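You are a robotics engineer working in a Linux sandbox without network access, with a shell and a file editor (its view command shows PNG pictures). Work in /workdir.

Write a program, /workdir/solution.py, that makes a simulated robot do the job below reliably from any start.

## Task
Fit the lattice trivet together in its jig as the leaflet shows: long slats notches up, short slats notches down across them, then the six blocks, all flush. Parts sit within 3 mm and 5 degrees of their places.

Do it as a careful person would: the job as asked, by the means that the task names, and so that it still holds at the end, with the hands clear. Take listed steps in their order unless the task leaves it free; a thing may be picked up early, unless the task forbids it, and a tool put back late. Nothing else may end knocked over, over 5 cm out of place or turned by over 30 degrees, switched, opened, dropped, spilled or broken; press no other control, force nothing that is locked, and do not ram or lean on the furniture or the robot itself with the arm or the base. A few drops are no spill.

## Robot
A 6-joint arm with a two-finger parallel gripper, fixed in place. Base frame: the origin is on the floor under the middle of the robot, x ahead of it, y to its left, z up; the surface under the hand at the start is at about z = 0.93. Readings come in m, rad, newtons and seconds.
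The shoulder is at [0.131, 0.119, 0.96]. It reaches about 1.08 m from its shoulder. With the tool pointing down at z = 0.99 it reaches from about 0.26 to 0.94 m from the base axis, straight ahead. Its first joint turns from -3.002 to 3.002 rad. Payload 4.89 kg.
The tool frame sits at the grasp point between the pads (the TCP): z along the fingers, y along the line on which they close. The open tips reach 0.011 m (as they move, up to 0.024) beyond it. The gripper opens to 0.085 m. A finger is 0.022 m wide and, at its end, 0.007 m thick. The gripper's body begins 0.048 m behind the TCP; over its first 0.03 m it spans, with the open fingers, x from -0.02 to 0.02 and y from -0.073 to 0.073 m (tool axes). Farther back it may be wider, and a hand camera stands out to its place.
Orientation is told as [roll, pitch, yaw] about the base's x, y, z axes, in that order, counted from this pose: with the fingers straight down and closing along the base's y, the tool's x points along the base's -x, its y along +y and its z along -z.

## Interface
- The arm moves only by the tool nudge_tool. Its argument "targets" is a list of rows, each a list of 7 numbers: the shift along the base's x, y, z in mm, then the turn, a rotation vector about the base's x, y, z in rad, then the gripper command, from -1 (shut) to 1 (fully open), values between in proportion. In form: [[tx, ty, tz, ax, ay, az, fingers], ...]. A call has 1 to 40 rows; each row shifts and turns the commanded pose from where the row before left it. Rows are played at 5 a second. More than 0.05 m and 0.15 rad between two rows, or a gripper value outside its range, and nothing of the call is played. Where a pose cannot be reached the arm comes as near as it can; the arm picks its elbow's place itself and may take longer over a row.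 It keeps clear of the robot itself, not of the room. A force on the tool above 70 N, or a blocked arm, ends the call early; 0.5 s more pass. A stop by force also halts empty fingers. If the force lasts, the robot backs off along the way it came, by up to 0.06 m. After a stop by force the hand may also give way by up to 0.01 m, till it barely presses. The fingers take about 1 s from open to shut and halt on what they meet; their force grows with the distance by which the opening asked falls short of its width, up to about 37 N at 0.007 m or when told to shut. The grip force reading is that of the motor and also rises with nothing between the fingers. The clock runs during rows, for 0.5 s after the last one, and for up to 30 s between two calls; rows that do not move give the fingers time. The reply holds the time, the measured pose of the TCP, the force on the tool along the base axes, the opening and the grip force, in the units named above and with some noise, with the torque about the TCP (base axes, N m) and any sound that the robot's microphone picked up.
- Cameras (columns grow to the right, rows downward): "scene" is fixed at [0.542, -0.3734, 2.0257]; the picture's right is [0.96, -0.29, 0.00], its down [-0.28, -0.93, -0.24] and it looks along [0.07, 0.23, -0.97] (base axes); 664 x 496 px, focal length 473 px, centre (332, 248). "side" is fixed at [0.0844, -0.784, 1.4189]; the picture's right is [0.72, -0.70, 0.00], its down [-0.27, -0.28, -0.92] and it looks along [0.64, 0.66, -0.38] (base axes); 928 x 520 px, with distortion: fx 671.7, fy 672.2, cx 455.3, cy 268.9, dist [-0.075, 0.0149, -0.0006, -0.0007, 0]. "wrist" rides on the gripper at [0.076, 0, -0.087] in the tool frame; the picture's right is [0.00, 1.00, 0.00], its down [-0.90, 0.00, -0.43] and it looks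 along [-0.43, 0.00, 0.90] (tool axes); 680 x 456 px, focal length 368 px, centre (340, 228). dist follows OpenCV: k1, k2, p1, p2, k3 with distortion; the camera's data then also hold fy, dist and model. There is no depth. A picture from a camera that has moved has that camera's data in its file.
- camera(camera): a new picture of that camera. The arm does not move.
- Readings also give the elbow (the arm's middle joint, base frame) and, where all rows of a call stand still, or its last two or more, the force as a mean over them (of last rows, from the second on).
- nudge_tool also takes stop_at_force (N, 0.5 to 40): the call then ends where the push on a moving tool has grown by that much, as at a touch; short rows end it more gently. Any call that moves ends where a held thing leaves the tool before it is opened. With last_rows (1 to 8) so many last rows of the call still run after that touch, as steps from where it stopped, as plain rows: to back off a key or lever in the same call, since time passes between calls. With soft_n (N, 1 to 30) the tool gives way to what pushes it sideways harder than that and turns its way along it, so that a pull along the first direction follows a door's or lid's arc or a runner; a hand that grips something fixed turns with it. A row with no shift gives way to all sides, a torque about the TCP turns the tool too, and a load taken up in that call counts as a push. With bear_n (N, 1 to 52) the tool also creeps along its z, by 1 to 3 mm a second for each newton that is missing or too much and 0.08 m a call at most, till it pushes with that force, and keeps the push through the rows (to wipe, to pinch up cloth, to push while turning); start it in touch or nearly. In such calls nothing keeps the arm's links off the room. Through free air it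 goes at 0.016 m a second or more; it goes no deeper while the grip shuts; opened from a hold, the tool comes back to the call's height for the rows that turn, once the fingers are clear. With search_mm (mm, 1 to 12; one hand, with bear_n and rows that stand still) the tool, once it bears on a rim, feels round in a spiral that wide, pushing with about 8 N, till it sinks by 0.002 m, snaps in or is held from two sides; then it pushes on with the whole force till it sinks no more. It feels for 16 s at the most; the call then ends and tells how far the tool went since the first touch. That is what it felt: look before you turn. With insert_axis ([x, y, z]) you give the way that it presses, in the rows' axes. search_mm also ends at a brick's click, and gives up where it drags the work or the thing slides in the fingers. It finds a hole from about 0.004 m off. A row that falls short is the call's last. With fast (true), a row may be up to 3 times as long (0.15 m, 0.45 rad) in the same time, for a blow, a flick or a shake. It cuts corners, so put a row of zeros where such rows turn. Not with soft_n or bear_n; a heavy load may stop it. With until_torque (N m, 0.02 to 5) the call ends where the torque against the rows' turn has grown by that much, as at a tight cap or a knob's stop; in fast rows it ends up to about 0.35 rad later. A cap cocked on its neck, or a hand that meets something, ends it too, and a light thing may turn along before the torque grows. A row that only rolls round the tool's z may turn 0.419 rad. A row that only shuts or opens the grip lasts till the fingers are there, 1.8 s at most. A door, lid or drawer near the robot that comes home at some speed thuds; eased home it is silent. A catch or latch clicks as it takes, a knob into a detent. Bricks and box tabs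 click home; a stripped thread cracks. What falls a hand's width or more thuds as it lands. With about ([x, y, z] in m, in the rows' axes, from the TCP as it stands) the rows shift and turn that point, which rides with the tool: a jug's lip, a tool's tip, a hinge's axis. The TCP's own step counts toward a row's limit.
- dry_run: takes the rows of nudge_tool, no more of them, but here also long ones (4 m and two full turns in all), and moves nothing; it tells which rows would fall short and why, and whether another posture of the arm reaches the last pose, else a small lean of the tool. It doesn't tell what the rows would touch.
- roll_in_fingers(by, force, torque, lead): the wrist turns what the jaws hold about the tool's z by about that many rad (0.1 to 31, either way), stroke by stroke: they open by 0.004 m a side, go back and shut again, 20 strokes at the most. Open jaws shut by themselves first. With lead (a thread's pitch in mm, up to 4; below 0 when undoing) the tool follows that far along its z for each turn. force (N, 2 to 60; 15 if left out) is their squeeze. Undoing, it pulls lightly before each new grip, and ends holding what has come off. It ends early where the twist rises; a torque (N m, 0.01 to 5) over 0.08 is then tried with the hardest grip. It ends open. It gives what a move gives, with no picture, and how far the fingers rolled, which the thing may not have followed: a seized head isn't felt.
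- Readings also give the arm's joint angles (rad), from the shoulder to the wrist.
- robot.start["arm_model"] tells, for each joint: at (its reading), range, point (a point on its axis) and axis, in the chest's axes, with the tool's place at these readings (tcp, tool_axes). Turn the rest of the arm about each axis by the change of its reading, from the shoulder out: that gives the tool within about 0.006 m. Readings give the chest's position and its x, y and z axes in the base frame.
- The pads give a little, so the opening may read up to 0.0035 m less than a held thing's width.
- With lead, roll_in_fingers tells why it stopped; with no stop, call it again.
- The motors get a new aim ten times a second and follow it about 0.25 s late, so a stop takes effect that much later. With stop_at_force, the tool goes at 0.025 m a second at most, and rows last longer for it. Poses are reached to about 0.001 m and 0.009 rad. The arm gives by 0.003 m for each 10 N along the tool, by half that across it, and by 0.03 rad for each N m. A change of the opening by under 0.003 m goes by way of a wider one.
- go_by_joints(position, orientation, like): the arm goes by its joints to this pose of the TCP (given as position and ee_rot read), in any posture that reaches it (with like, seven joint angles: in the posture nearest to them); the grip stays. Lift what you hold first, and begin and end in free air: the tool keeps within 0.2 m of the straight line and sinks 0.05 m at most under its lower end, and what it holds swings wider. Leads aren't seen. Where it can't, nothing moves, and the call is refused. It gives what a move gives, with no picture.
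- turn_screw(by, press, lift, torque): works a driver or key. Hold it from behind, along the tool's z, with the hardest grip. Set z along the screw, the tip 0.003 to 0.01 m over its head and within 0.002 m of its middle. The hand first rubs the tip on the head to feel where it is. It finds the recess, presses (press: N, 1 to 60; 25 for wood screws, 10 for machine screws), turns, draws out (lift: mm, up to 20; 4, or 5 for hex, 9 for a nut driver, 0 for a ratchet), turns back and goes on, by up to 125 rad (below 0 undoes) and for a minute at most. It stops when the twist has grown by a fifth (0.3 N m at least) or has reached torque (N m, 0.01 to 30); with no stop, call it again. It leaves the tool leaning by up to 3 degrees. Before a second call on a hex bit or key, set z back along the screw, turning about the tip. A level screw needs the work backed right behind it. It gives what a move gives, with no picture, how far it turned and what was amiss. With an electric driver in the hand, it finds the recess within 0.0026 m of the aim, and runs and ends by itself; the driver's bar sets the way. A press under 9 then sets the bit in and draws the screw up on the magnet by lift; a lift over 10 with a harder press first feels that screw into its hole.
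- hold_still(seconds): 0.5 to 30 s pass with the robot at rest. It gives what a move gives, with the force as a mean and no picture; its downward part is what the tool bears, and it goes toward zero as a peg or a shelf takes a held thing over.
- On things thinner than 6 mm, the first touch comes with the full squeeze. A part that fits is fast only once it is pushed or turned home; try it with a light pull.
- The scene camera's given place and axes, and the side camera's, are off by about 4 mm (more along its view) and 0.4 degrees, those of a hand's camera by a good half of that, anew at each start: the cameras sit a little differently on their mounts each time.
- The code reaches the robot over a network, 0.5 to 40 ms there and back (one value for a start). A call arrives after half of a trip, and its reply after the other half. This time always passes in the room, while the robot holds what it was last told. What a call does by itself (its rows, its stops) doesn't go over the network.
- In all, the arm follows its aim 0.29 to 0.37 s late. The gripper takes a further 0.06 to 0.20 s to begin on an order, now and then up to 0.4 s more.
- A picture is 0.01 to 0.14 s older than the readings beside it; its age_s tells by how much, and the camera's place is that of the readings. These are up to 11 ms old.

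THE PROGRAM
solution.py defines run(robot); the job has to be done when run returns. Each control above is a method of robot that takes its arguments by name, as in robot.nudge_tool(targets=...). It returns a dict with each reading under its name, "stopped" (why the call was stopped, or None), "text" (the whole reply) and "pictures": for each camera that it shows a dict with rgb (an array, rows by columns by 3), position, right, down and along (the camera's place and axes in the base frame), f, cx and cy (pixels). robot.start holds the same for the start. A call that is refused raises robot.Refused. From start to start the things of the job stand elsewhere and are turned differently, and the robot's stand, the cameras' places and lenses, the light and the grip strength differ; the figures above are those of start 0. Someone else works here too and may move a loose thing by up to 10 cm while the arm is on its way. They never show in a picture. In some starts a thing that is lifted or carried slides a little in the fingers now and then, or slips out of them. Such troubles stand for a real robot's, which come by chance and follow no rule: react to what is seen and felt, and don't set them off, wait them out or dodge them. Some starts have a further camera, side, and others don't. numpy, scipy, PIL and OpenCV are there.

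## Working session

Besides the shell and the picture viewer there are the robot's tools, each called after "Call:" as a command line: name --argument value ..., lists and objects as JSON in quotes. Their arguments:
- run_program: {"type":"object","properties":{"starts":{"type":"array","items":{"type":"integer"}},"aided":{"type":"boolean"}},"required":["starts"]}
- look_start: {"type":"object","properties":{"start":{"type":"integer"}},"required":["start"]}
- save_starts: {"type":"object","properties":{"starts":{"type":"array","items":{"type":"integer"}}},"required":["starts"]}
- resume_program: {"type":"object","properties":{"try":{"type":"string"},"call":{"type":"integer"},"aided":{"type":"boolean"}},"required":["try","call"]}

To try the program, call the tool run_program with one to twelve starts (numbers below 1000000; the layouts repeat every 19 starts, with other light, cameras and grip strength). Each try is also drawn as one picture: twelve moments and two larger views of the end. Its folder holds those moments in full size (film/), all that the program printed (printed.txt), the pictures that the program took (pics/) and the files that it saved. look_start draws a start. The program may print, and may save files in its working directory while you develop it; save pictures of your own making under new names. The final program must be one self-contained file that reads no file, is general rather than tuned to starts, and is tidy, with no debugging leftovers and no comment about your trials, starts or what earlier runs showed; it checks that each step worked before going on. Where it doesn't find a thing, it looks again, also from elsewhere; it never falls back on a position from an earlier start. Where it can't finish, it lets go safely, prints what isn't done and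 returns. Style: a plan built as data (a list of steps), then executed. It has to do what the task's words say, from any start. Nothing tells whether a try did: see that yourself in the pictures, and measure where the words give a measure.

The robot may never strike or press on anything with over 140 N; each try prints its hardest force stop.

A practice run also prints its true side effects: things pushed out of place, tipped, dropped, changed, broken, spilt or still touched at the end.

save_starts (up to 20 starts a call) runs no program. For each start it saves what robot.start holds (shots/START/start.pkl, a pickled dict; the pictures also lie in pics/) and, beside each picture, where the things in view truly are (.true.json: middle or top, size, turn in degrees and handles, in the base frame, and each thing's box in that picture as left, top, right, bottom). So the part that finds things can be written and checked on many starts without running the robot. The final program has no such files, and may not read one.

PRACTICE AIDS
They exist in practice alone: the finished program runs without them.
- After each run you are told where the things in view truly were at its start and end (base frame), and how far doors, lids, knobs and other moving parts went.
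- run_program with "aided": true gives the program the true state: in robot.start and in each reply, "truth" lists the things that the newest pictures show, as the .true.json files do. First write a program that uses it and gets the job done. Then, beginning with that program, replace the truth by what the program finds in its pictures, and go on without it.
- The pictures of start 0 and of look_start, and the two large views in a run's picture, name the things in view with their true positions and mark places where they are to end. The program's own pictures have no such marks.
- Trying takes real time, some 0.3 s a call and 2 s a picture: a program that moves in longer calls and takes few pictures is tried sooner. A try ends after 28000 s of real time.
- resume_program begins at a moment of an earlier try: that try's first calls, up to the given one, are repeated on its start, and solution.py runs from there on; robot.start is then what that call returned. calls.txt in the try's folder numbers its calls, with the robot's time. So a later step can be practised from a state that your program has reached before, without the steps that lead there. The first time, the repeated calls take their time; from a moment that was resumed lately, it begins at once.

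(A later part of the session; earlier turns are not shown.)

Call:
run_program --starts '[14250,15202,16156,17111,18064,19018,20917]'

```text
start 14250: the program ran to its end; ended at 1466 s after 752 calls; force stops 0; side effects: none; picture: runs/020_start14250/film.png
truly, at the start (base frame, m): trivet jig middle [0.87, -0.123, 0.957], turned -170.0 degrees; long walnut slat middle [0.84, 0.045, 0.951], turned 0.0 degrees; long maple slat middle [0.84, 0.09, 0.951], turned 0.0 degrees; long maple slat middle [0.646, 0.208, 0.94], turned -91.0 degrees; long walnut slat middle [0.925, 0.16, 0.951], turned -170.0 degrees; short walnut slat middle [0.621, -0.252, 0.94], turned 83.0 degrees; short maple slat middle [0.892, -0.328, 0.951], turned -169.0 degrees; short maple slat middle [0.749, -0.441, 0.951], turned -91.0 degrees; short maple slat middle [0.839, -0.549, 0.94], turned -140.0 degrees; short walnut slat middle [0.666, -0.463, 0.951], turned -95.0 degrees; padauk inlay block middle [0.65, -0.011, 0.947], turned -55.0 degrees; padauk inlay block middle [0.685, -0.133, 0.951], turned -33.0 degrees; padauk inlay block middle [0.633, -0.055, 0.943], turned -93.0 degrees; padauk inlay block middle [0.906, -0.399, 0.951], turned -171.0 degrees; walnut inlay block middle [0.7, 0.045, 0.951], turned -62.0 degrees; walnut inlay block middle [0.678, -0.253, 0.951], turned -34.0 degrees
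truly, at the end (base frame, m): trivet jig middle [0.87, -0.123, 0.957], turned -170.0 degrees; long walnut slat middle [0.88, -0.183, 0.975], turned 10.0 degrees; long maple slat middle [0.873, -0.143, 0.975], turned 10.0 degrees; long maple slat middle [0.866, -0.104, 0.975], turned 10.0 degrees; long walnut slat middle [0.859, -0.064, 0.975], turned -170.0 degrees; short walnut slat middle [0.948, -0.109, 0.975], turned 100.0 degrees; short maple slat middle [0.83, -0.131, 0.975], turned 100.0 degrees; short maple slat middle [0.909, -0.116, 0.975], turned -80.0 degrees; short maple slat middle [0.87, -0.123, 0.975], turned 100.0 degrees; short walnut slat middle [0.791, -0.138, 0.975], turned -80.0 degrees; padauk inlay block middle [0.803, -0.095, 0.975], turned 10.0 degrees; padauk inlay block middle [0.817, -0.174, 0.975], turned 10.0 degrees; padauk inlay block middle [0.922, -0.074, 0.975], turned -80.0 degrees; padauk inlay block middle [0.935, -0.152, 0.975], turned -170.0 degrees; walnut inlay block middle [0.889, -0.12, 0.975], turned -80.0 degrees; walnut inlay block middle [0.849, -0.127, 0.975], turned 11.0 degrees
The trivet is complete.

start 15202: the program ran to its end; ended at 1663 s after 868 calls; force stops 0; side effects: none; picture: runs/020_start15202/film.png
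truly, at the start (base frame, m): trivet jig middle [0.761, -0.046, 0.957], turned 2.0 degrees; long walnut slat middle [0.74, 0.145, 0.951], turned 0.0 degrees; long maple slat middle [0.74, 0.19, 0.951], turned 0.0 degrees; long maple slat middle [0.627, 0.334, 0.951], turned -176.0 degrees; long walnut slat middle [0.74, 0.235, 0.951], turned 0.0 degrees; short walnut slat middle [0.75, -0.225, 0.951], turned 0.0 degrees; short maple slat middle [0.501, -0.211, 0.94], turned 83.0 degrees; short maple slat middle [0.757, -0.446, 0.936], turned 147.0 degrees; short maple slat middle [0.774, -0.275, 0.951], turned 9.0 degrees; short walnut slat middle [0.718, -0.343, 0.951], turned -19.0 degrees; padauk inlay block middle [0.793, 0.094, 0.951], turned -153.0 degrees; padauk inlay block middle [0.57, 0.028, 0.951], turned 11.0 degrees; padauk inlay block middle [0.54, -0.326, 0.94], turned -29.0 degrees; padauk inlay block middle [0.522, -0.086, 0.94], turned -170.0 degrees; walnut inlay block middle [0.562, 0.114, 0.951], turned -154.0 degrees; walnut inlay block middle [0.644, 0.091, 0.951], turned 74.0 degrees
truly, at the end (base frame, m): trivet jig middle [0.761, -0.046, 0.957], turned 2.0 degrees; long walnut slat middle [0.763, -0.106, 0.975], turned 2.0 degrees; long maple slat middle [0.761, -0.066, 0.975], turned 2.0 degrees; long maple slat middle [0.76, -0.026, 0.975], turned -178.0 degrees; long walnut slat middle [0.758, 0.014, 0.975], turned 2.0 degrees; short walnut slat middle [0.841, -0.043, 0.975], turned -88.0 degrees; short maple slat middle [0.801, -0.044, 0.975], turned 92.0 degrees; short maple slat middle [0.76, -0.046, 0.975], turned -88.0 degrees; short maple slat middle [0.72, -0.047, 0.975], turned -88.0 degrees; short walnut slat middle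 [0.681, -0.049, 0.975], turned -88.0 degrees; padauk inlay block middle [0.7, -0.007, 0.975], turned -178.0 degrees; padauk inlay block middle [0.702, -0.088, 0.975], turned 1.0 degrees; padauk inlay block middle [0.82, -0.004, 0.975], turned 2.0 degrees; padauk inlay block middle [0.822, -0.083, 0.975], turned -178.0 degrees; walnut inlay block middle [0.781, -0.045, 0.975], turned -178.0 degrees; walnut inlay block middle [0.74, -0.047, 0.975], turned 92.0 degrees
maple short slat at (0, 0): the arm was stopped on its way: stopped in row 17: the held thing left the tool; the commanded pose is now the measured one
The trivet is complete.

start 16156: the program ran to its end; ended at 1302 s after 674 calls; force stops 0; side effects: none; picture: runs/020_start16156/film.png
truly, at the start (base frame, m): trivet jig middle [0.78, -0.02, 0.957], turned -90.0 degrees; long walnut slat middle [0.79, 0.145, 0.951], turned 0.0 degrees; long maple slat middle [0.79, 0.19, 0.951], turned 0.0 degrees; long maple slat middle [0.814, 0.299, 0.951], turned 178.0 degrees; long walnut slat middle [0.593, 0.196, 0.94], turned -91.0 degrees; short walnut slat middle [0.8, -0.225, 0.951], turned 0.0 degrees; short maple slat middle [0.772, -0.432, 0.946], turned 149.0 degrees; short maple slat middle [0.834, -0.294, 0.951], turned -148.0 degrees; short maple slat middle [0.8, -0.36, 0.951], turned 0.0 degrees; short walnut slat middle [0.626, -0.231, 0.951], turned 29.0 degrees; padauk inlay block middle [0.58, 0.057, 0.94], turned -129.0 degrees; padauk inlay block middle [0.755, 0.239, 0.951], turned 41.0 degrees; padauk inlay block middle [0.652, -0.089, 0.951], turned -80.0 degrees; padauk inlay block middle [0.59, -0.071, 0.944], turned -132.0 degrees; walnut inlay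 block middle [0.58, -0.014, 0.94], turned 91.0 degrees; walnut inlay block middle [0.574, -0.157, 0.94], turned -73.0 degrees
truly, at the end (base frame, m): trivet jig middle [0.78, -0.02, 0.957], turned -90.0 degrees; long walnut slat middle [0.84, -0.021, 0.975], turned -90.0 degrees; long maple slat middle [0.8, -0.021, 0.975], turned -90.0 degrees; long maple slat middle [0.76, -0.021, 0.975], turned 90.0 degrees; long walnut slat middle [0.72, -0.02, 0.975], turned 90.0 degrees; short walnut slat middle [0.78, -0.101, 0.975], turned 0.0 degrees; short maple slat middle [0.78, -0.061, 0.975], turned -180.0 degrees; short maple slat middle [0.78, -0.021, 0.975], turned 180.0 degrees; short maple slat middle [0.78, 0.019, 0.975], turned 0.0 degrees; short walnut slat middle [0.78, 0.06, 0.975], turned 0.0 degrees; padauk inlay block middle [0.82, -0.081, 0.975], turned -89.0 degrees; padauk inlay block middle [0.82, 0.04, 0.975], turned 0.0 degrees; padauk inlay block middle [0.74, -0.081, 0.975], turned -90.0 degrees; padauk inlay block middle [0.739, 0.04, 0.975], turned -90.0 degrees; walnut inlay block middle [0.78, -0.04, 0.975], turned 90.0 degrees; walnut inlay block middle [0.779, -0.001, 0.975], turned 0.0 degrees
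The trivet is complete.

start 17111: the program ran to its end; ended at 1735 s after 863 calls; force stops 0; side effects: none; picture: runs/020_start17111/film.png
truly, at the start (base frame, m): trivet jig middle [0.901, 0.037, 0.957], turned -87.0 degrees; long walnut slat middle [0.84, 0.195, 0.951], turned 0.0 degrees; long maple slat middle [0.84, 0.24, 0.951], turned 0.0 degrees; long maple slat middle [0.837, 0.356, 0.951], turned 21.0 degrees; long walnut slat middle [0.84, 0.285, 0.951], turned 0.0 degrees; short walnut slat middle [0.64, -0.233, 0.936], turned 92.0 degrees; short maple slat middle [0.85, -0.13, 0.951], turned 0.0 degrees; short maple slat middle [0.85, -0.22, 0.951], turned 0.0 degrees; short maple slat middle [0.869, -0.396, 0.946], turned -111.0 degrees; short walnut slat middle [0.775, -0.275, 0.951], turned 9.0 degrees; padauk inlay block middle [0.707, 0.253, 0.951], turned 106.0 degrees; padauk inlay block middle [0.611, 0.214, 0.94], turned -143.0 degrees; padauk inlay block middle [0.628, 0.077, 0.94], turned 165.0 degrees; padauk inlay block middle [0.626, -0.077, 0.94], turned -133.0 degrees; walnut inlay block middle [0.637, 0.262, 0.943], turned 66.0 degrees; walnut inlay block middle [0.614, 0.001, 0.94], turned -94.0 degrees
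truly, at the end (base frame, m): trivet jig middle [0.901, 0.037, 0.957], turned -87.0 degrees; long walnut slat middle [0.961, 0.04, 0.975], turned -87.0 degrees; long maple slat middle [0.881, 0.036, 0.975], turned -87.0 degrees; long maple slat middle [0.921, 0.038, 0.975], turned -87.0 degrees; long walnut slat middle [0.841, 0.034, 0.975], turned -87.0 degrees; short walnut slat middle [0.897, 0.116, 0.975], turned 3.0 degrees; short maple slat middle [0.902, -0.004, 0.975], turned 3.0 degrees; short maple slat middle [0.899, 0.077, 0.975], turned 3.0 degrees; short maple slat middle [0.9, 0.037, 0.975], turned 3.0 degrees; short walnut slat middle [0.904, -0.044, 0.975], turned 3.0 degrees; padauk inlay block middle [0.944, -0.021, 0.975], turned 93.0 degrees; padauk inlay block middle [0.858, 0.095, 0.975], turned -177.0 degrees; padauk inlay block middle [0.863, -0.025, 0.975], turned -177.0 degrees; padauk inlay block middle [0.938, 0.098, 0.975], turned -87.0 degrees; walnut inlay block middle [0.9, 0.056, 0.975], turned 93.0 degrees; walnut inlay block middle [0.902, 0.016, 0.975], turned -88.0 degrees
maple long slat at (0, 20): the fingers closed to 0 mm instead of 12 mm
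The trivet is complete.

start 18064: the program ran to its end; ended at 1547 s after 766 calls; force stops 0; side effects: none; picture: runs/020_start18064/film.png
truly, at the start (base frame, m): trivet jig middle [0.78, -0.02, 0.957], turned -90.0 degrees; long walnut slat middle [0.79, 0.145, 0.951], turned 0.0 degrees; long maple slat middle [0.79, 0.19, 0.951], turned 0.0 degrees; long maple slat middle [0.808, 0.37, 0.936], turned -176.0 degrees; long walnut slat middle [0.79, 0.235, 0.951], turned 0.0 degrees; short walnut slat middle [0.8, -0.225, 0.951], turned 0.0 degrees; short maple slat middle [0.8, -0.18, 0.951], turned 0.0 degrees; short maple slat middle [0.8, -0.27, 0.951], turned 0.0 degrees; short maple slat middle [0.775, -0.451, 0.946], turned -113.0 degrees; short walnut slat middle [0.854, -0.376, 0.951], turned 94.0 degrees; padauk inlay block middle [0.632, 0.048, 0.951], turned -88.0 degrees; padauk inlay block middle [0.584, 0.159, 0.94], turned 127.0 degrees; padauk inlay block middle [0.576, -0.098, 0.94], turned 80.0 degrees; padauk inlay block middle [0.708, -0.402, 0.947], turned 42.0 degrees; walnut inlay block middle [0.576, 0.103, 0.94], turned 172.0 degrees; walnut inlay block middle [0.633, -0.378, 0.951], turned 7.0 degrees
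truly, at the end (base frame, m): trivet jig middle [0.78, -0.02, 0.957], turned -90.0 degrees; long walnut slat middle [0.84, -0.02, 0.975], turned -90.0 degrees; long maple slat middle [0.8, -0.02, 0.975], turned -90.0 degrees; long maple slat middle [0.76, -0.02, 0.975], turned 90.0 degrees; long walnut slat middle [0.72, -0.02, 0.975], turned -90.0 degrees; short walnut slat middle [0.78, -0.101, 0.975], turned 0.0 degrees; short maple slat middle [0.78, -0.061, 0.975], turned 0.0 degrees; short maple slat middle [0.78, 0.02, 0.975], turned 0.0 degrees; short maple slat middle [0.78, -0.021, 0.975], turned 0.0 degrees; short walnut slat middle [0.78, 0.059, 0.975], turned 180.0 degrees; padauk inlay block middle [0.82, -0.081, 0.975], turned -90.0 degrees; padauk inlay block middle [0.82, 0.04, 0.975], turned 90.0 degrees; padauk inlay block middle [0.739, -0.081, 0.975], turned 90.0 degrees; padauk inlay block middle [0.74, 0.04, 0.975], turned 90.0 degrees; walnut inlay block middle [0.78, -0.041, 0.975], turned -180.0 degrees; walnut inlay block middle [0.779, 0.0, 0.975], turned 89.0 degrees
maple long slat at (0, 20): the part is no longer where it was seen
The trivet is complete.

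start 19018: the program ran to its end; ended at 1470 s after 759 calls; force stops 0; side effects: none; picture: runs/020_start19018/film.png
truly, at the start (base frame, m): trivet jig middle [0.88, -0.02, 0.957], turned -90.0 degrees; long walnut slat middle [0.89, 0.145, 0.951], turned 0.0 degrees; long maple slat middle [0.89, 0.19, 0.951], turned 0.0 degrees; long maple slat middle [0.791, 0.366, 0.949], turned 122.0 degrees; long walnut slat middle [0.89, 0.235, 0.951], turned 0.0 degrees; short walnut slat middle [0.663, -0.147, 0.94], turned 117.0 degrees; short maple slat middle [0.857, -0.228, 0.951], turned -170.0 degrees; short maple slat middle [0.987, -0.284, 0.951], turned 170.0 degrees; short maple slat middle [0.842, -0.181, 0.951], turned -179.0 degrees; short walnut slat middle [0.869, -0.403, 0.936], turned 179.0 degrees; padauk inlay block middle [0.696, 0.12, 0.946], turned -59.0 degrees; padauk inlay block middle [0.679, 0.235, 0.94], turned -168.0 degrees; padauk inlay block middle [0.754, 0.025, 0.951], turned 176.0 degrees; padauk inlay block middle [0.793, -0.325, 0.951], turned 135.0 degrees; walnut inlay block middle [0.662, -0.01, 0.94], turned 16.0 degrees; walnut inlay block middle [0.738, -0.367, 0.951], turned -76.0 degrees
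truly, at the end (base frame, m): trivet jig middle [0.88, -0.02, 0.957], turned -90.0 degrees; long walnut slat middle [0.94, -0.02, 0.975], turned -90.0 degrees; long maple slat middle [0.9, -0.02, 0.975], turned -90.0 degrees; long maple slat middle [0.86, -0.02, 0.975], turned 90.0 degrees; long walnut slat middle [0.82, -0.02, 0.975], turned -90.0 degrees; short walnut slat middle [0.88, -0.1, 0.975], turned -180.0 degrees; short maple slat middle [0.88, 0.02, 0.975], turned -180.0 degrees; short maple slat middle [0.88, -0.019, 0.975], turned -180.0 degrees; short maple slat middle [0.88, -0.06, 0.975], turned 180.0 degrees; short walnut slat middle [0.88, 0.06, 0.975], turned -180.0 degrees; padauk inlay block middle [0.84, 0.04, 0.975], turned -90.0 degrees; padauk inlay block middle [0.92, -0.08, 0.975], turned 180.0 degrees; padauk inlay block middle [0.839, -0.081, 0.975], turned -180.0 degrees; padauk inlay block middle [0.92, 0.04, 0.975], turned 180.0 degrees; walnut inlay block middle [0.88, -0.039, 0.975], turned 0.0 degrees; walnut inlay block middle [0.88, 0.0, 0.975], turned 0.0 degrees
The trivet is complete.

start 20917: the program ran to its end; ended at 1393 s after 699 calls; force stops 0; side effects: none; picture: runs/020_start20917/film.png
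truly, at the start (base frame, m): trivet jig middle [0.73, 0.03, 0.957], turned -90.0 degrees; long walnut slat middle [0.6, 0.056, 0.951], turned 84.0 degrees; long maple slat middle [0.78, 0.229, 0.951], turned 3.0 degrees; long maple slat middle [0.677, 0.409, 0.94], turned 0.0 degrees; long walnut slat middle [0.74, 0.285, 0.951], turned 0.0 degrees; short walnut slat middle [0.75, -0.175, 0.951], turned 0.0 degrees; short maple slat middle [0.832, -0.271, 0.951], turned -178.0 degrees; short maple slat middle [0.57, -0.16, 0.951], turned 81.0 degrees; short maple slat middle [0.75, -0.31, 0.951], turned 0.0 degrees; short walnut slat middle [0.584, -0.344, 0.95], turned -32.0 degrees; padauk inlay block middle [0.72, 0.178, 0.951], turned 108.0 degrees; padauk inlay block middle [0.566, 0.188, 0.951], turned -45.0 degrees; padauk inlay block middle [0.514, -0.227, 0.94], turned 61.0 degrees; padauk inlay block middle [0.718, -0.258, 0.951], turned -40.0 degrees; walnut inlay block middle [0.53, -0.007, 0.94], turned -143.0 degrees; walnut inlay block middle [0.714, -0.393, 0.94], turned -25.0 degrees
truly, at the end (base frame, m): trivet jig middle [0.73, 0.03, 0.957], turned -90.0 degrees; long walnut slat middle [0.67, 0.03, 0.975], turned 90.0 degrees; long maple slat middle [0.75, 0.03, 0.975], turned -90.0 degrees; long maple slat middle [0.71, 0.03, 0.975], turned -90.0 degrees; long walnut slat middle [0.79, 0.03, 0.975], turned -90.0 degrees; short walnut slat middle [0.73, -0.05, 0.975], turned 0.0 degrees; short maple slat middle [0.73, -0.01, 0.975], turned 180.0 degrees; short maple slat middle [0.73, 0.03, 0.975], turned -180.0 degrees; short maple slat middle [0.73, 0.07, 0.975], turned 0.0 degrees; short walnut slat middle [0.73, 0.11, 0.975],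 turned 0.0 degrees; padauk inlay block middle [0.69, 0.09, 0.975], turned 180.0 degrees; padauk inlay block middle [0.769, 0.089, 0.975], turned -90.0 degrees; padauk inlay block middle [0.69, -0.03, 0.975], turned 90.0 degrees; padauk inlay block middle [0.77, -0.03, 0.975], turned 0.0 degrees; walnut inlay block middle [0.73, 0.05, 0.975], turned 180.0 degrees; walnut inlay block middle [0.73, 0.01, 0.975], turned 0.0 degrees
maple long slat at (0, 20): the fingers closed to 0 mm instead of 12 mm
The trivet is complete.
```

```bash
cd /workdir && md5sum solution.py && wc -l solution.py && ls runs | tail -12
```

```text
517cb76a6a836b44e9f35d5c3eb74180  solution.py
1433 solution.py
019_start11415
019_start12367
019_start13301
019_start8554
019_start9508
020_start14250
020_start15202
020_start16156
020_start17111
020_start18064
020_start19018
020_start20917
```

Call:
run_program --starts '[22801,23753,24704,25655,26607,27558]'

```text
start 22801: the program ran to its end; ended at 1405 s after 711 calls; force stops 0; side effects: none; picture: runs/021_start22801/film.png
truly, at the start (base frame, m): trivet jig middle [0.809, -0.014, 0.957], turned 9.0 degrees; long walnut slat middle [0.76, 0.143, 0.951], turned -10.0 degrees; long maple slat middle [0.79, 0.19, 0.951], turned 0.0 degrees; long maple slat middle [0.85, 0.326, 0.951], turned -143.0 degrees; long walnut slat middle [0.79, 0.235, 0.951], turned 0.0 degrees; short walnut slat middle [0.803, -0.187, 0.951], turned 160.0 degrees; short maple slat middle [0.574, -0.197, 0.94], turned 83.0 degrees; short maple slat middle [0.76, -0.247, 0.951], turned -3.0 degrees; short maple slat middle [0.838, -0.355, 0.951], turned 178.0 degrees; short walnut slat middle [0.843, -0.439, 0.94], turned 19.0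 degrees; padauk inlay block middle [0.589, 0.108, 0.943], turned 176.0 degrees; padauk inlay block middle [0.599, 0.152, 0.947], turned 132.0 degrees; padauk inlay block middle [0.707, -0.354, 0.951], turned -69.0 degrees; padauk inlay block middle [0.641, -0.385, 0.951], turned 175.0 degrees; walnut inlay block middle [0.635, -0.068, 0.951], turned -34.0 degrees; walnut inlay block middle [0.593, -0.009, 0.945], turned -119.0 degrees
truly, at the end (base frame, m): trivet jig middle [0.809, -0.014, 0.957], turned 9.0 degrees; long walnut slat middle [0.818, -0.074, 0.975], turned 9.0 degrees; long maple slat middle [0.812, -0.034, 0.975], turned 9.0 degrees; long maple slat middle [0.805, 0.006, 0.975], turned -171.0 degrees; long walnut slat middle [0.799, 0.045, 0.975], turned 9.0 degrees; short walnut slat middle [0.73, -0.027, 0.975], turned 99.0 degrees; short maple slat middle [0.808, -0.015, 0.975], turned 99.0 degrees; short maple slat middle [0.769, -0.021, 0.975], turned -81.0 degrees; short maple slat middle [0.848, -0.008, 0.975], turned 99.0 degrees; short walnut slat middle [0.888, -0.002, 0.975], turned -81.0 degrees; padauk inlay block middle [0.862, 0.034, 0.975], turned 9.0 degrees; padauk inlay block middle [0.874, -0.044, 0.975], turned 99.0 degrees; padauk inlay block middle [0.756, -0.064, 0.975], turned 9.0 degrees; padauk inlay block middle [0.743, 0.016, 0.975], turned -171.0 degrees; walnut inlay block middle [0.789, -0.017, 0.975], turned 8.0 degrees; walnut inlay block middle [0.828, -0.011, 0.975], turned -81.0 degrees
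maple short slat at (40, 0): the arm was stopped on its way: stopped in row 13: the held thing left the tool; the commanded pose is now the measured one
The trivet is complete.

start 23753: the program ran to its end; ended at 1399 s after 702 calls; force stops 0; side effects: none; picture: runs/021_start23753/film.png
truly, at the start (base frame, m): trivet jig middle [0.574, -0.071, 0.957], turned -8.0 degrees; long walnut slat middle [0.74, 0.095, 0.951], turned 0.0 degrees; long maple slat middle [0.74, 0.14, 0.951], turned 0.0 degrees; long maple slat middle [0.649, 0.249, 0.951], turned -177.0 degrees; long walnut slat middle [0.729, 0.192, 0.951], turned 13.0 degrees; short walnut slat middle [0.573, -0.284, 0.951], turned 12.0 degrees; short maple slat middle [0.545, -0.399, 0.949], turned 10.0 degrees; short maple slat middle [0.75, -0.32, 0.951], turned 0.0 degrees; short maple slat middle [0.827, -0.376, 0.951], turned -172.0 degrees; short walnut slat middle [0.799, -0.163, 0.951], turned -11.0 degrees; padauk inlay block middle [0.588, 0.135, 0.951], turned -117.0 degrees; padauk inlay block middle [0.517, 0.196, 0.94], turned 112.0 degrees; padauk inlay block middle [0.721, -0.232, 0.951], turned -61.0 degrees; padauk inlay block middle [0.74, -0.47, 0.94], turned -22.0 degrees; walnut inlay block middle [0.527, 0.132, 0.94], turned -85.0 degrees; walnut inlay block middle [0.742, -0.079, 0.951], turned 110.0 degrees
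truly, at the end (base frame, m): trivet jig middle [0.574, -0.071, 0.957], turned -8.0 degrees; long walnut slat middle [0.582, -0.012, 0.975], turned -8.0 degrees; long maple slat middle [0.576, -0.052, 0.975], turned -8.0 degrees; long maple slat middle [0.571, -0.091, 0.975], turned 172.0 degrees; long walnut slat middle [0.565, -0.131, 0.975], turned -8.0 degrees; short walnut slat middle [0.494, -0.06, 0.975], turned -98.0 degrees; short maple slat middle [0.574, -0.071, 0.975], turned -98.0 degrees; short maple slat middle [0.613, -0.077, 0.975], turned -98.0 degrees; short maple slat middle [0.534, -0.066, 0.975], turned 82.0 degrees; short walnut slat middle [0.653, -0.083, 0.975], turned -98.0 degrees; padauk inlay block middle [0.627, -0.119, 0.975], turned -98.0 degrees; padauk inlay block middle [0.638, -0.04, 0.975], turned 82.0 degrees; padauk inlay block middle [0.52, -0.024, 0.975], turned -8.0 degrees; padauk inlay block middle [0.509, -0.102, 0.975], turned -8.0 degrees; walnut inlay block middle [0.593, -0.074, 0.975], turned -98.0 degrees; walnut inlay block middle [0.554, -0.068, 0.975], turned 81.0 degrees
padauk block at (-60, -40): the fingers closed to 0 mm instead of 27 mm
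The trivet is complete.

start 24704: the program ran to its end; ended at 1708 s after 861 calls; force stops 0; side effects: none; picture: runs/021_start24704/film.png
truly, at the start (base frame, m): trivet jig middle [0.73, -0.07, 0.957], turned -90.0 degrees; long walnut slat middle [0.74, 0.095, 0.951], turned 0.0 degrees; long maple slat middle [0.74, 0.14, 0.951], turned 0.0 degrees; long maple slat middle [0.744, 0.297, 0.951], turned -124.0 degrees; long walnut slat middle [0.74, 0.185, 0.951], turned 0.0 degrees; short walnut slat middle [0.75, -0.275, 0.951], turned 0.0 degrees; short maple slat middle [0.516, -0.282, 0.94], turned 80.0 degrees; short maple slat middle [0.69, -0.475, 0.94], turned 177.0 degrees; short maple slat middle [0.795, -0.415, 0.951], turned -178.0 degrees; short walnut slat middle [0.75, -0.365, 0.951], turned 0.0 degrees; padauk inlay block middle [0.506, 0.045, 0.94], turned 112.0 degrees; padauk inlay block middle [0.549, 0.186, 0.947], turned 125.0 degrees; padauk inlay block middle [0.636, -0.429, 0.951], turned 147.0 degrees; padauk inlay block middle [0.6, -0.306, 0.951], turned 155.0 degrees; walnut inlay block middle [0.517, -0.108, 0.94], turned 57.0 degrees; walnut inlay block middle [0.532, -0.158, 0.94], turned -34.0 degrees
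truly, at the end (base frame, m): trivet jig middle [0.73, -0.07, 0.957], turned -90.0 degrees; long walnut slat middle [0.79, -0.07, 0.975], turned -90.0 degrees; long maple slat middle [0.75, -0.07, 0.975], turned -90.0 degrees; long maple slat middle [0.71, -0.07, 0.975], turned 90.0 degrees; long walnut slat middle [0.67, -0.07, 0.975], turned 90.0 degrees; short walnut slat middle [0.73, -0.15, 0.975], turned 0.0 degrees; short maple slat middle [0.73, -0.07, 0.975], turned 180.0 degrees; short maple slat middle [0.73, -0.03, 0.975], turned -180.0 degrees; short maple slat middle [0.73, -0.11, 0.975], turned 180.0 degrees; short walnut slat middle [0.73, 0.01, 0.975], turned 0.0 degrees; padauk inlay block middle [0.77, -0.011, 0.975], turned 90.0 degrees; padauk inlay block middle [0.69, -0.01, 0.975], turned 90.0 degrees; padauk inlay block middle [0.77, -0.13, 0.975], turned 180.0 degrees; padauk inlay block middle [0.69, -0.13, 0.975], turned 180.0 degrees; walnut inlay block middle [0.73, -0.05, 0.975], turned 90.0 degrees; walnut inlay block middle [0.73, -0.091, 0.975], turned 0.0 degrees
walnut long slat at (0, 60): the arm was stopped on its way: stopped in row 10: the held thing left the tool; the commanded pose is now the measured one
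walnut long slat at (0, 60): the fingers closed to 0 mm instead of 12 mm
maple long slat at (0, 20): the arm was stopped on its way: stopped in row 17: the held thing left the tool; the commanded pose is now the measured one
The trivet is complete.

start 25655: the program ran to its end; ended at 1221 s after 604 calls; force stops 0; side effects: none; picture: runs/021_start25655/film.png
truly, at the start (base frame, m): trivet jig middle [0.702, 0.045, 0.957], turned 3.0 degrees; long walnut slat middle [0.79, 0.195, 0.951], turned 0.0 degrees; long maple slat middle [0.79, 0.24, 0.951], turned 0.0 degrees; long maple slat middle [0.709, 0.424, 0.948], turned -28.0 degrees; long walnut slat middle [0.79, 0.285, 0.951], turned 0.0 degrees; short walnut slat middle [0.8, -0.175, 0.951], turned 0.0 degrees; short maple slat middle [0.863, -0.268, 0.951], turned -178.0 degrees; short maple slat middle [0.8, -0.22, 0.951], turned 0.0 degrees; short maple slat middle [0.789, -0.375, 0.94], turned -178.0 degrees; short walnut slat middle [0.645, -0.226, 0.951], turned -66.0 degrees; padauk inlay block middle [0.872, 0.096, 0.951], turned 5.0 degrees; padauk inlay block middle [0.657, 0.206, 0.951], turned 16.0 degrees; padauk inlay block middle [0.574, -0.183, 0.94], turned -159.0 degrees; padauk inlay block middle [0.658, -0.089, 0.951], turned 110.0 degrees; walnut inlay block middle [0.592, 0.206, 0.94], turned -107.0 degrees; walnut inlay block middle [0.898, -0.03, 0.951], turned 135.0 degrees
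truly, at the end (base frame, m): trivet jig middle [0.702, 0.045, 0.957], turned 3.0 degrees; long walnut slat middle [0.705, -0.015, 0.975], turned 3.0 degrees; long maple slat middle [0.703, 0.025, 0.975], turned 3.0 degrees; long maple slat middle [0.701, 0.065, 0.975], turned 3.0 degrees; long walnut slat middle [0.698, 0.105, 0.975], turned 3.0 degrees; short walnut slat middle [0.622, 0.04, 0.975], turned -87.0 degrees; short maple slat middle [0.741, 0.047, 0.975], turned 93.0 degrees; short maple slat middle [0.662, 0.043, 0.975], turned -87.0 degrees; short maple slat middle [0.701, 0.045, 0.975], turned 93.0 degrees; short walnut slat middle [0.782, 0.05, 0.975], turned -87.0 degrees; padauk inlay block middle [0.644, 0.002, 0.975], turned 3.0 degrees; padauk inlay block middle [0.64, 0.082, 0.975], turned 3.0 degrees; padauk inlay block middle [0.763, 0.009, 0.975], turned -87.0 degrees; padauk inlay block middle [0.76, 0.088, 0.975], turned -177.0 degrees; walnut inlay block middle [0.721, 0.046, 0.975], turned -87.0 degrees; walnut inlay block middle [0.682, 0.044, 0.975], turned -177.0 degrees
The trivet is complete.

start 26607: the program ran to its end; ended at 1454 s after 713 calls; force stops 0; side effects: none; picture: runs/021_start26607/film.png
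truly, at the start (base frame, m): trivet jig middle [0.78, 0.03, 0.957], turned -90.0 degrees; long walnut slat middle [0.79, 0.195, 0.951], turned 0.0 degrees; long maple slat middle [0.859, 0.243, 0.951], turned 2.0 degrees; long maple slat middle [0.645, 0.368, 0.951], turned 0.0 degrees; long walnut slat middle [0.79, 0.285, 0.951], turned 0.0 degrees; short walnut slat middle [0.8, -0.175, 0.951], turned 0.0 degrees; short maple slat middle [0.8, -0.13, 0.951], turned 0.0 degrees; short maple slat middle [0.574, -0.047, 0.94], turned -71.0 degrees; short maple slat middle [0.874, -0.313, 0.951], turned -177.0 degrees; short walnut slat middle [0.724, -0.344, 0.951], turned 80.0 degrees; padauk inlay block middle [0.636, 0.275, 0.951], turned -11.0 degrees; padauk inlay block middle [0.651, 0.09, 0.951], turned 88.0 degrees; padauk inlay block middle [0.822, -0.222, 0.951], turned -6.0 degrees; padauk inlay block middle [0.597, -0.259, 0.946], turned 139.0 degrees; walnut inlay block middle [0.579, 0.11, 0.94], turned 72.0 degrees; walnut inlay block middle [0.57, -0.203, 0.94], turned 101.0 degrees
truly, at the end (base frame, m): trivet jig middle [0.78, 0.03, 0.957], turned -90.0 degrees; long walnut slat middle [0.84, 0.029, 0.975], turned -90.0 degrees; long maple slat middle [0.8, 0.029, 0.975], turned -90.0 degrees; long maple slat middle [0.76, 0.03, 0.975], turned -90.0 degrees; long walnut slat middle [0.72, 0.03, 0.975], turned -90.0 degrees; short walnut slat middle [0.78, -0.051, 0.975], turned 0.0 degrees; short maple slat middle [0.78, -0.01, 0.975], turned 0.0 degrees; short maple slat middle [0.78, 0.029, 0.975], turned 0.0 degrees; short maple slat middle [0.78, 0.07, 0.975], turned 180.0 degrees; short walnut slat middle [0.78, 0.11, 0.975], turned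 180.0 degrees; padauk inlay block middle [0.82, 0.09, 0.975], turned 0.0 degrees; padauk inlay block middle [0.82, -0.031, 0.975], turned 91.0 degrees; padauk inlay block middle [0.74, -0.03, 0.975], turned 0.0 degrees; padauk inlay block middle [0.74, 0.09, 0.975], turned 180.0 degrees; walnut inlay block middle [0.78, 0.009, 0.975], turned 91.0 degrees; walnut inlay block middle [0.78, 0.049, 0.975], turned -180.0 degrees
maple short slat at (40, 0): the arm was stopped on its way: stopped in row 1: the held thing left the tool; the commanded pose is now the measured one
The trivet is complete.

start 27558: the program ran to its end; ended at 1311 s after 688 calls; force stops 0; side effects: none; picture: runs/021_start27558/film.png
truly, at the start (base frame, m): trivet jig middle [0.73, -0.02, 0.957], turned -90.0 degrees; long walnut slat middle [0.519, 0.186, 0.947], turned -145.0 degrees; long maple slat middle [0.74, 0.19, 0.951], turned 0.0 degrees; long maple slat middle [0.717, 0.327, 0.951], turned -11.0 degrees; long walnut slat middle [0.74, 0.235, 0.951], turned 0.0 degrees; short walnut slat middle [0.75, -0.225, 0.951], turned 0.0 degrees; short maple slat middle [0.738, -0.178, 0.951], turned 172.0 degrees; short maple slat middle [0.504, -0.231, 0.946], turned -156.0 degrees; short maple slat middle [0.75, -0.36, 0.951], turned 0.0 degrees; short walnut slat middle [0.759, -0.442, 0.946], turned -134.0 degrees; padauk inlay block middle [0.551, 0.07, 0.947], turned 45.0 degrees; padauk inlay block middle [0.541, -0.008, 0.945], turned 150.0 degrees; padauk inlay block middle [0.584, -0.369, 0.951], turned -144.0 degrees; padauk inlay block middle [0.788, -0.327, 0.951], turned 177.0 degrees; walnut inlay block middle [0.502, 0.068, 0.94],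 turned 90.0 degrees; walnut inlay block middle [0.612, -0.276, 0.951], turned -169.0 degrees
truly, at the end (base frame, m): trivet jig middle [0.73, -0.02, 0.957], turned -90.0 degrees; long walnut slat middle [0.67, -0.02, 0.975], turned 90.0 degrees; long maple slat middle [0.75, -0.02, 0.975], turned -90.0 degrees; long maple slat middle [0.71, -0.02, 0.975], turned -90.0 degrees; long walnut slat middle [0.79, -0.021, 0.975], turned -90.0 degrees; short walnut slat middle [0.73, -0.1, 0.975], turned 0.0 degrees; short maple slat middle [0.73, -0.06, 0.975], turned 180.0 degrees; short maple slat middle [0.73, -0.02, 0.975], turned 180.0 degrees; short maple slat middle [0.73, 0.019, 0.975], turned 0.0 degrees; short walnut slat middle [0.73, 0.06, 0.975], turned 180.0 degrees; padauk inlay block middle [0.689, 0.04, 0.975], turned 0.0 degrees; padauk inlay block middle [0.77, 0.04, 0.975], turned 180.0 degrees; padauk inlay block middle [0.77, -0.08, 0.975], turned -90.0 degrees; padauk inlay block middle [0.69, -0.08, 0.975], turned 180.0 degrees; walnut inlay block middle [0.729, -0.04, 0.975], turned 90.0 degrees; walnut inlay block middle [0.729, -0.001, 0.975], turned -90.0 degrees
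padauk block at (-60, -40): the part is no longer where it was seen
The trivet is complete.
```

Call:
run_program --starts '[28509,29460,30412,31363,32315,33266]'

```text
start 28509: the program ran to its end; ended at 1444 s after 707 calls; force stops 0; side effects: none; picture: runs/022_start28509/film.png
truly, at the start (base frame, m): trivet jig middle [0.78, 0.03, 0.957], turned -90.0 degrees; long walnut slat middle [0.568, 0.16, 0.946], turned 114.0 degrees; long maple slat middle [0.79, 0.24, 0.951], turned 0.0 degrees; long maple slat middle [0.658, 0.361, 0.951], turned 3.0 degrees; long walnut slat middle [0.79, 0.285, 0.951], turned 0.0 degrees; short walnut slat middle [0.746, -0.214, 0.951], turned 31.0 degrees; short maple slat middle [0.8, -0.13, 0.951], turned 0.0 degrees; short maple slat middle [0.59, -0.208, 0.948], turned -120.0 degrees; short maple slat middle [0.689, -0.364, 0.946], turned 161.0 degrees; short walnut slat middle [0.869, -0.356, 0.948], turned 36.0 degrees; padauk inlay block middle [0.654, 0.183, 0.951], turned 135.0 degrees; padauk inlay block middle [0.764, 0.18, 0.951], turned -1.0 degrees; padauk inlay block middle [0.553, 0.011, 0.94], turned -117.0 degrees; padauk inlay block middle [0.646, -0.079, 0.951], turned 79.0 degrees; walnut inlay block middle [0.627, 0.006, 0.951], turned -137.0 degrees; walnut inlay block middle [0.89, -0.236, 0.951], turned 159.0 degrees
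truly, at the end (base frame, m): trivet jig middle [0.78, 0.03, 0.957], turned -90.0 degrees; long walnut slat middle [0.84, 0.029, 0.975], turned 90.0 degrees; long maple slat middle [0.8, 0.029, 0.975], turned -90.0 degrees; long maple slat middle [0.76, 0.029, 0.975], turned -90.0 degrees; long walnut slat middle [0.72, 0.029, 0.975], turned -90.0 degrees; short walnut slat middle [0.78, -0.051, 0.975], turned 0.0 degrees; short maple slat middle [0.78, -0.011, 0.975], turned 0.0 degrees; short maple slat middle [0.78, 0.03, 0.975], turned 0.0 degrees; short maple slat middle [0.78, 0.07, 0.975], turned -180.0 degrees; short walnut slat middle [0.78, 0.11, 0.975], turned 0.0 degrees; padauk inlay block middle [0.82, 0.09, 0.975], turned 91.0 degrees; padauk inlay block middle [0.74, 0.089, 0.975], turned -90.0 degrees; padauk inlay block middle [0.74, -0.03, 0.975], turned -90.0 degrees; padauk inlay block middle [0.82, -0.031, 0.975], turned 89.0 degrees; walnut inlay block middle [0.779, 0.05, 0.975], turned -89.0 degrees; walnut inlay block middle [0.78, 0.01, 0.975], turned 180.0 degrees
walnut long slat at (0, -60): the part is no longer where it was seen
The trivet is complete.

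start 29460: the program ran to its end; ended at 1350 s after 693 calls; force stops 0; side effects: none; picture: runs/022_start29460/film.png
truly, at the start (base frame, m): trivet jig middle [0.83, 0.08, 0.957], turned -90.0 degrees; long walnut slat middle [0.84, 0.245, 0.951], turned 0.0 degrees; long maple slat middle [0.793, 0.28, 0.951], turned 174.0 degrees; long maple slat middle [0.844, 0.468, 0.948], turned 154.0 degrees; long walnut slat middle [0.892, 0.324, 0.951], turned 175.0 degrees; short walnut slat middle [0.929, -0.226, 0.951], turned 162.0 degrees; short maple slat middle [0.608, 0.057, 0.94], turned -71.0 degrees; short maple slat middle [0.909, -0.136, 0.951], turned -14.0 degrees; short maple slat middle [0.899, -0.341, 0.94], turned 155.0 degrees; short walnut slat middle [0.759, -0.259, 0.951], turned 12.0 degrees; padauk inlay block middle [0.648, 0.341, 0.945], turned 81.0 degrees; padauk inlay block middle [0.614, 0.291, 0.94], turned -132.0 degrees; padauk inlay block middle [0.635, 0.242, 0.943], turned -25.0 degrees; padauk inlay block middle [0.699, -0.006, 0.951], turned 145.0 degrees; walnut inlay block middle [0.686, 0.105, 0.951], turned 175.0 degrees; walnut inlay block middle [0.602, -0.132, 0.94], turned 149.0 degrees
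truly, at the end (base frame, m): trivet jig middle [0.83, 0.08, 0.957], turned -90.0 degrees; long walnut slat middle [0.77, 0.079, 0.975], turned -90.0 degrees; long maple slat middle [0.85, 0.079, 0.975], turned 90.0 degrees; long maple slat middle [0.81, 0.079, 0.975], turned 90.0 degrees; long walnut slat middle [0.89, 0.079, 0.975], turned 90.0 degrees; short walnut slat middle [0.83, -0.001, 0.975], turned 180.0 degrees; short maple slat middle [0.83, 0.079, 0.975], turned 0.0 degrees; short maple slat middle [0.83, 0.039, 0.975], turned 0.0 degrees; short maple slat middle [0.83, 0.119, 0.975], turned -180.0 degrees; short walnut slat middle [0.829, 0.16, 0.975], turned 0.0 degrees; padauk inlay block middle [0.87, 0.139, 0.975], turned -1.0 degrees; padauk inlay block middle [0.79, 0.019, 0.975], turned 180.0 degrees; padauk inlay block middle [0.79, 0.139, 0.975], turned 179.0 degrees; padauk inlay block middle [0.87, 0.019, 0.975], turned 180.0 degrees; walnut inlay block middle [0.829, 0.06, 0.975], turned 180.0 degrees; walnut inlay block middle [0.829, 0.099, 0.975], turned -180.0 degrees
padauk block at (60, -40): the arm was stopped on its way: stopped in row 8: the held thing left the tool; the commanded pose is now the measured one
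The trivet is complete.

start 30412: the program ran to its end; ended at 1499 s after 733 calls; force stops 0; side effects: none; picture: runs/022_start30412/film.png
truly, at the start (base frame, m): trivet jig middle [0.78, 0.03, 0.957], turned -90.0 degrees; long walnut slat middle [0.79, 0.195, 0.951], turned 0.0 degrees; long maple slat middle [0.638, 0.045, 0.951], turned 80.0 degrees; long maple slat middle [0.581, 0.374, 0.949], turned 12.0 degrees; long walnut slat middle [0.841, 0.301, 0.951], turned 50.0 degrees; short walnut slat middle [0.758, -0.167, 0.951], turned -178.0 degrees; short maple slat middle [0.557, -0.193, 0.946], turned 140.0 degrees; short maple slat middle [0.729, -0.382, 0.946], turned -148.0 degrees; short maple slat middle [0.8, -0.31, 0.951], turned 0.0 degrees; short walnut slat middle [0.8, -0.265, 0.951], turned 0.0 degrees; padauk inlay block middle [0.592, 0.221, 0.945], turned 154.0 degrees; padauk inlay block middle [0.566, 0.118, 0.94], turned 25.0 degrees; padauk inlay block middle [0.666, -0.278, 0.951], turned -96.0 degrees; padauk inlay block middle [0.779, -0.21, 0.951], turned -76.0 degrees; walnut inlay block middle [0.547, 0.275, 0.94], turned -63.0 degrees; walnut inlay block middle [0.724, -0.118, 0.951], turned -161.0 degrees
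truly, at the end (base frame, m): trivet jig middle [0.78, 0.03, 0.957], turned -90.0 degrees; long walnut slat middle [0.84, 0.03, 0.975], turned -90.0 degrees; long maple slat middle [0.8, 0.03, 0.975], turned -90.0 degrees; long maple slat middle [0.76, 0.03, 0.975], turned -90.0 degrees; long walnut slat middle [0.72, 0.03, 0.975], turned -90.0 degrees; short walnut slat middle [0.78, -0.05, 0.975], turned -180.0 degrees; short maple slat middle [0.78, -0.01, 0.975], turned 180.0 degrees; short maple slat middle [0.78, 0.07, 0.975], turned 180.0 degrees; short maple slat middle [0.78, 0.029, 0.975], turned 0.0 degrees; short walnut slat middle [0.78, 0.11, 0.975], turned 0.0 degrees; padauk inlay block middle [0.74, 0.09, 0.975], turned -179.0 degrees; padauk inlay block middle [0.82, -0.03, 0.975], turned -1.0 degrees; padauk inlay block middle [0.74, -0.03, 0.975], turned -90.0 degrees; padauk inlay block middle [0.82, 0.09, 0.975], turned -90.0 degrees; walnut inlay block middle [0.78, 0.01, 0.975], turned -90.0 degrees; walnut inlay block middle [0.78, 0.05, 0.975], turned -90.0 degrees
maple long slat at (0, 20): no way to take the part was found
walnut short slat at (80, 0): the arm was stopped on its way: stopped in row 9: the held thing left the tool; the commanded pose is now the measured one
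The trivet is complete.

start 31363: the program ran to its end; ended at 1283 s after 643 calls; force stops 0; side effects: none; picture: runs/022_start31363/film.png
truly, at the start (base frame, m): trivet jig middle [0.754, 0.029, 0.957], turned -17.0 degrees; long walnut slat middle [0.74, 0.195, 0.951], turned 0.0 degrees; long maple slat middle [0.74, 0.24, 0.951], turned 0.0 degrees; long maple slat middle [0.786, 0.386, 0.951], turned -25.0 degrees; long walnut slat middle [0.771, 0.285, 0.951], turned -1.0 degrees; short walnut slat middle [0.543, 0.06, 0.947], turned 104.0 degrees; short maple slat middle [0.75, -0.13, 0.951], turned 0.0 degrees; short maple slat middle [0.802, -0.38, 0.94], turned 165.0 degrees; short maple slat middle [0.75, -0.31, 0.951], turned 0.0 degrees; short walnut slat middle [0.75, -0.265, 0.951], turned 0.0 degrees; padauk inlay block middle [0.61, 0.263, 0.951], turned -178.0 degrees; padauk inlay block middle [0.541, 0.185, 0.94], turned 91.0 degrees; padauk inlay block middle [0.744, -0.197, 0.951], turned 77.0 degrees; padauk inlay block middle [0.547, -0.22, 0.946], turned 41.0 degrees; walnut inlay block middle [0.563, 0.25, 0.951], turned 127.0 degrees; walnut inlay block middle [0.521, -0.099, 0.94], turned 17.0 degrees
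truly, at the end (base frame, m): trivet jig middle [0.754, 0.029, 0.957], turned -17.0 degrees; long walnut slat middle [0.771, 0.086, 0.975], turned -17.0 degrees; long maple slat middle [0.76, 0.048, 0.975], turned -17.0 degrees; long maple slat middle [0.748, 0.01, 0.975], turned -17.0 degrees; long walnut slat middle [0.736, -0.029, 0.975], turned -17.0 degrees; short walnut slat middle [0.677, 0.053, 0.975], turned -107.0 degrees; short maple slat middle [0.716, 0.041, 0.975], turned 73.0 degrees; short maple slat middle [0.792, 0.017, 0.975], turned -107.0 degrees; short maple slat middle [0.754, 0.029, 0.975], turned 73.0 degrees; short walnut slat middle [0.831, 0.005, 0.975], turned 73.0 degrees; padauk inlay block middle [0.799, -0.027, 0.975], turned 163.0 degrees; padauk inlay block middle [0.824, 0.05, 0.975], turned 74.0 degrees; padauk inlay block middle [0.709, 0.085, 0.975], turned 73.0 degrees; padauk inlay block middle [0.685, 0.009, 0.975], turned 73.0 degrees; walnut inlay block middle [0.773, 0.023, 0.975], turned 73.0 degrees; walnut inlay block middle [0.735, 0.035, 0.975], turned 73.0 degrees
The trivet is complete.

start 32315: the program ran to its end; ended at 1513 s after 749 calls; force stops 0; side effects: none; picture: runs/022_start32315/film.png
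truly, at the start (base frame, m): trivet jig middle [0.83, -0.02, 0.957], turned -90.0 degrees; long walnut slat middle [0.84, 0.145, 0.951], turned 0.0 degrees; long maple slat middle [0.84, 0.19, 0.951], turned 0.0 degrees; long maple slat middle [0.799, 0.372, 0.94], turned -4.0 degrees; long walnut slat middle [0.733, 0.24, 0.951], turned -177.0 degrees; short walnut slat middle [0.801, -0.415, 0.946], turned 159.0 degrees; short maple slat middle [0.782, -0.169, 0.951], turned 9.0 degrees; short maple slat middle [0.604, -0.245, 0.94], turned 104.0 degrees; short maple slat middle [0.85, -0.36, 0.951], turned 0.0 degrees; short walnut slat middle [0.769, -0.303, 0.951], turned 16.0 degrees; padauk inlay block middle [0.672, 0.085, 0.951], turned -87.0 degrees; padauk inlay block middle [0.636, 0.191, 0.94], turned 96.0 degrees; padauk inlay block middle [0.623, 0.042, 0.94], turned -12.0 degrees; padauk inlay block middle [0.635, -0.105, 0.943], turned 69.0 degrees; walnut inlay block middle [0.604, 0.141, 0.94], turned 43.0 degrees; walnut inlay block middle [0.906, -0.285, 0.951], turned -118.0 degrees
truly, at the end (base frame, m): 
maple long slat at (0, -20): the fingers closed to 0 mm instead of 12 mm
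The trivet is complete.

start 33266: the program ran to its end; ended at 1401 s after 708 calls; force stops 0; side effects: none; picture: runs/022_start33266/film.png
truly, at the start (base frame, m): trivet jig middle [0.83, -0.02, 0.957], turned -90.0 degrees; long walnut slat middle [0.913, 0.132, 0.951], turned 176.0 degrees; long maple slat middle [0.84, 0.19, 0.951], turned 0.0 degrees; long maple slat middle [0.799, 0.358, 0.949], turned -25.0 degrees; long walnut slat middle [0.723, 0.244, 0.951], turned 3.0 degrees; short walnut slat middle [0.618, -0.167, 0.947], turned 27.0 degrees; short maple slat middle [0.623, -0.048, 0.947], turned 134.0 degrees; short maple slat middle [0.85, -0.27, 0.951], turned 0.0 degrees; short maple slat middle [0.85, -0.36, 0.951], turned 0.0 degrees; short walnut slat middle [0.85, -0.315, 0.951], turned 0.0 degrees; padauk inlay block middle [0.626, 0.062, 0.94], turned 108.0 degrees; padauk inlay block middle [0.639, 0.116, 0.943], turned -79.0 degrees; padauk inlay block middle [0.853, -0.416, 0.94], turned 84.0 degrees; padauk inlay block middle [0.645, -0.307, 0.94], turned -4.0 degrees; walnut inlay block middle [0.894, 0.241, 0.951], turned -87.0 degrees; walnut inlay block middle [0.882, -0.208, 0.951], turned 38.0 degrees
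truly, at the end (base frame, m): trivet jig middle [0.83, -0.02, 0.957], turned -90.0 degrees; long walnut slat middle [0.89, -0.02, 0.975], turned 90.0 degrees; long maple slat middle [0.85, -0.02, 0.975], turned -90.0 degrees; long maple slat middle [0.81, -0.02, 0.975], turned -90.0 degrees; long walnut slat middle [0.77, -0.02, 0.975], turned -90.0 degrees; short walnut slat middle [0.83, 0.06, 0.975], turned 0.0 degrees; short maple slat middle [0.83, 0.02, 0.975], turned 180.0 degrees; short maple slat middle [0.83, -0.06, 0.975], turned 0.0 degrees; short maple slat middle [0.83, -0.02, 0.975], turned 0.0 degrees; short walnut slat middle [0.83, -0.1, 0.975], turned 0.0 degrees; padauk inlay block middle [0.87, -0.08, 0.975], turned 90.0 degrees; padauk inlay block middle [0.79, 0.04, 0.975], turned -90.0 degrees; padauk inlay block middle [0.789, -0.08, 0.975], turned -180.0 degrees; padauk inlay block middle [0.869, 0.04, 0.975], turned 0.0 degrees; walnut inlay block middle [0.83, -0.04, 0.975], turned -90.0 degrees; walnut inlay block middle [0.83, 0.0, 0.975], turned 90.0 degrees
padauk block at (60, 40): the part is no longer where it was seen
The trivet is complete.
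```

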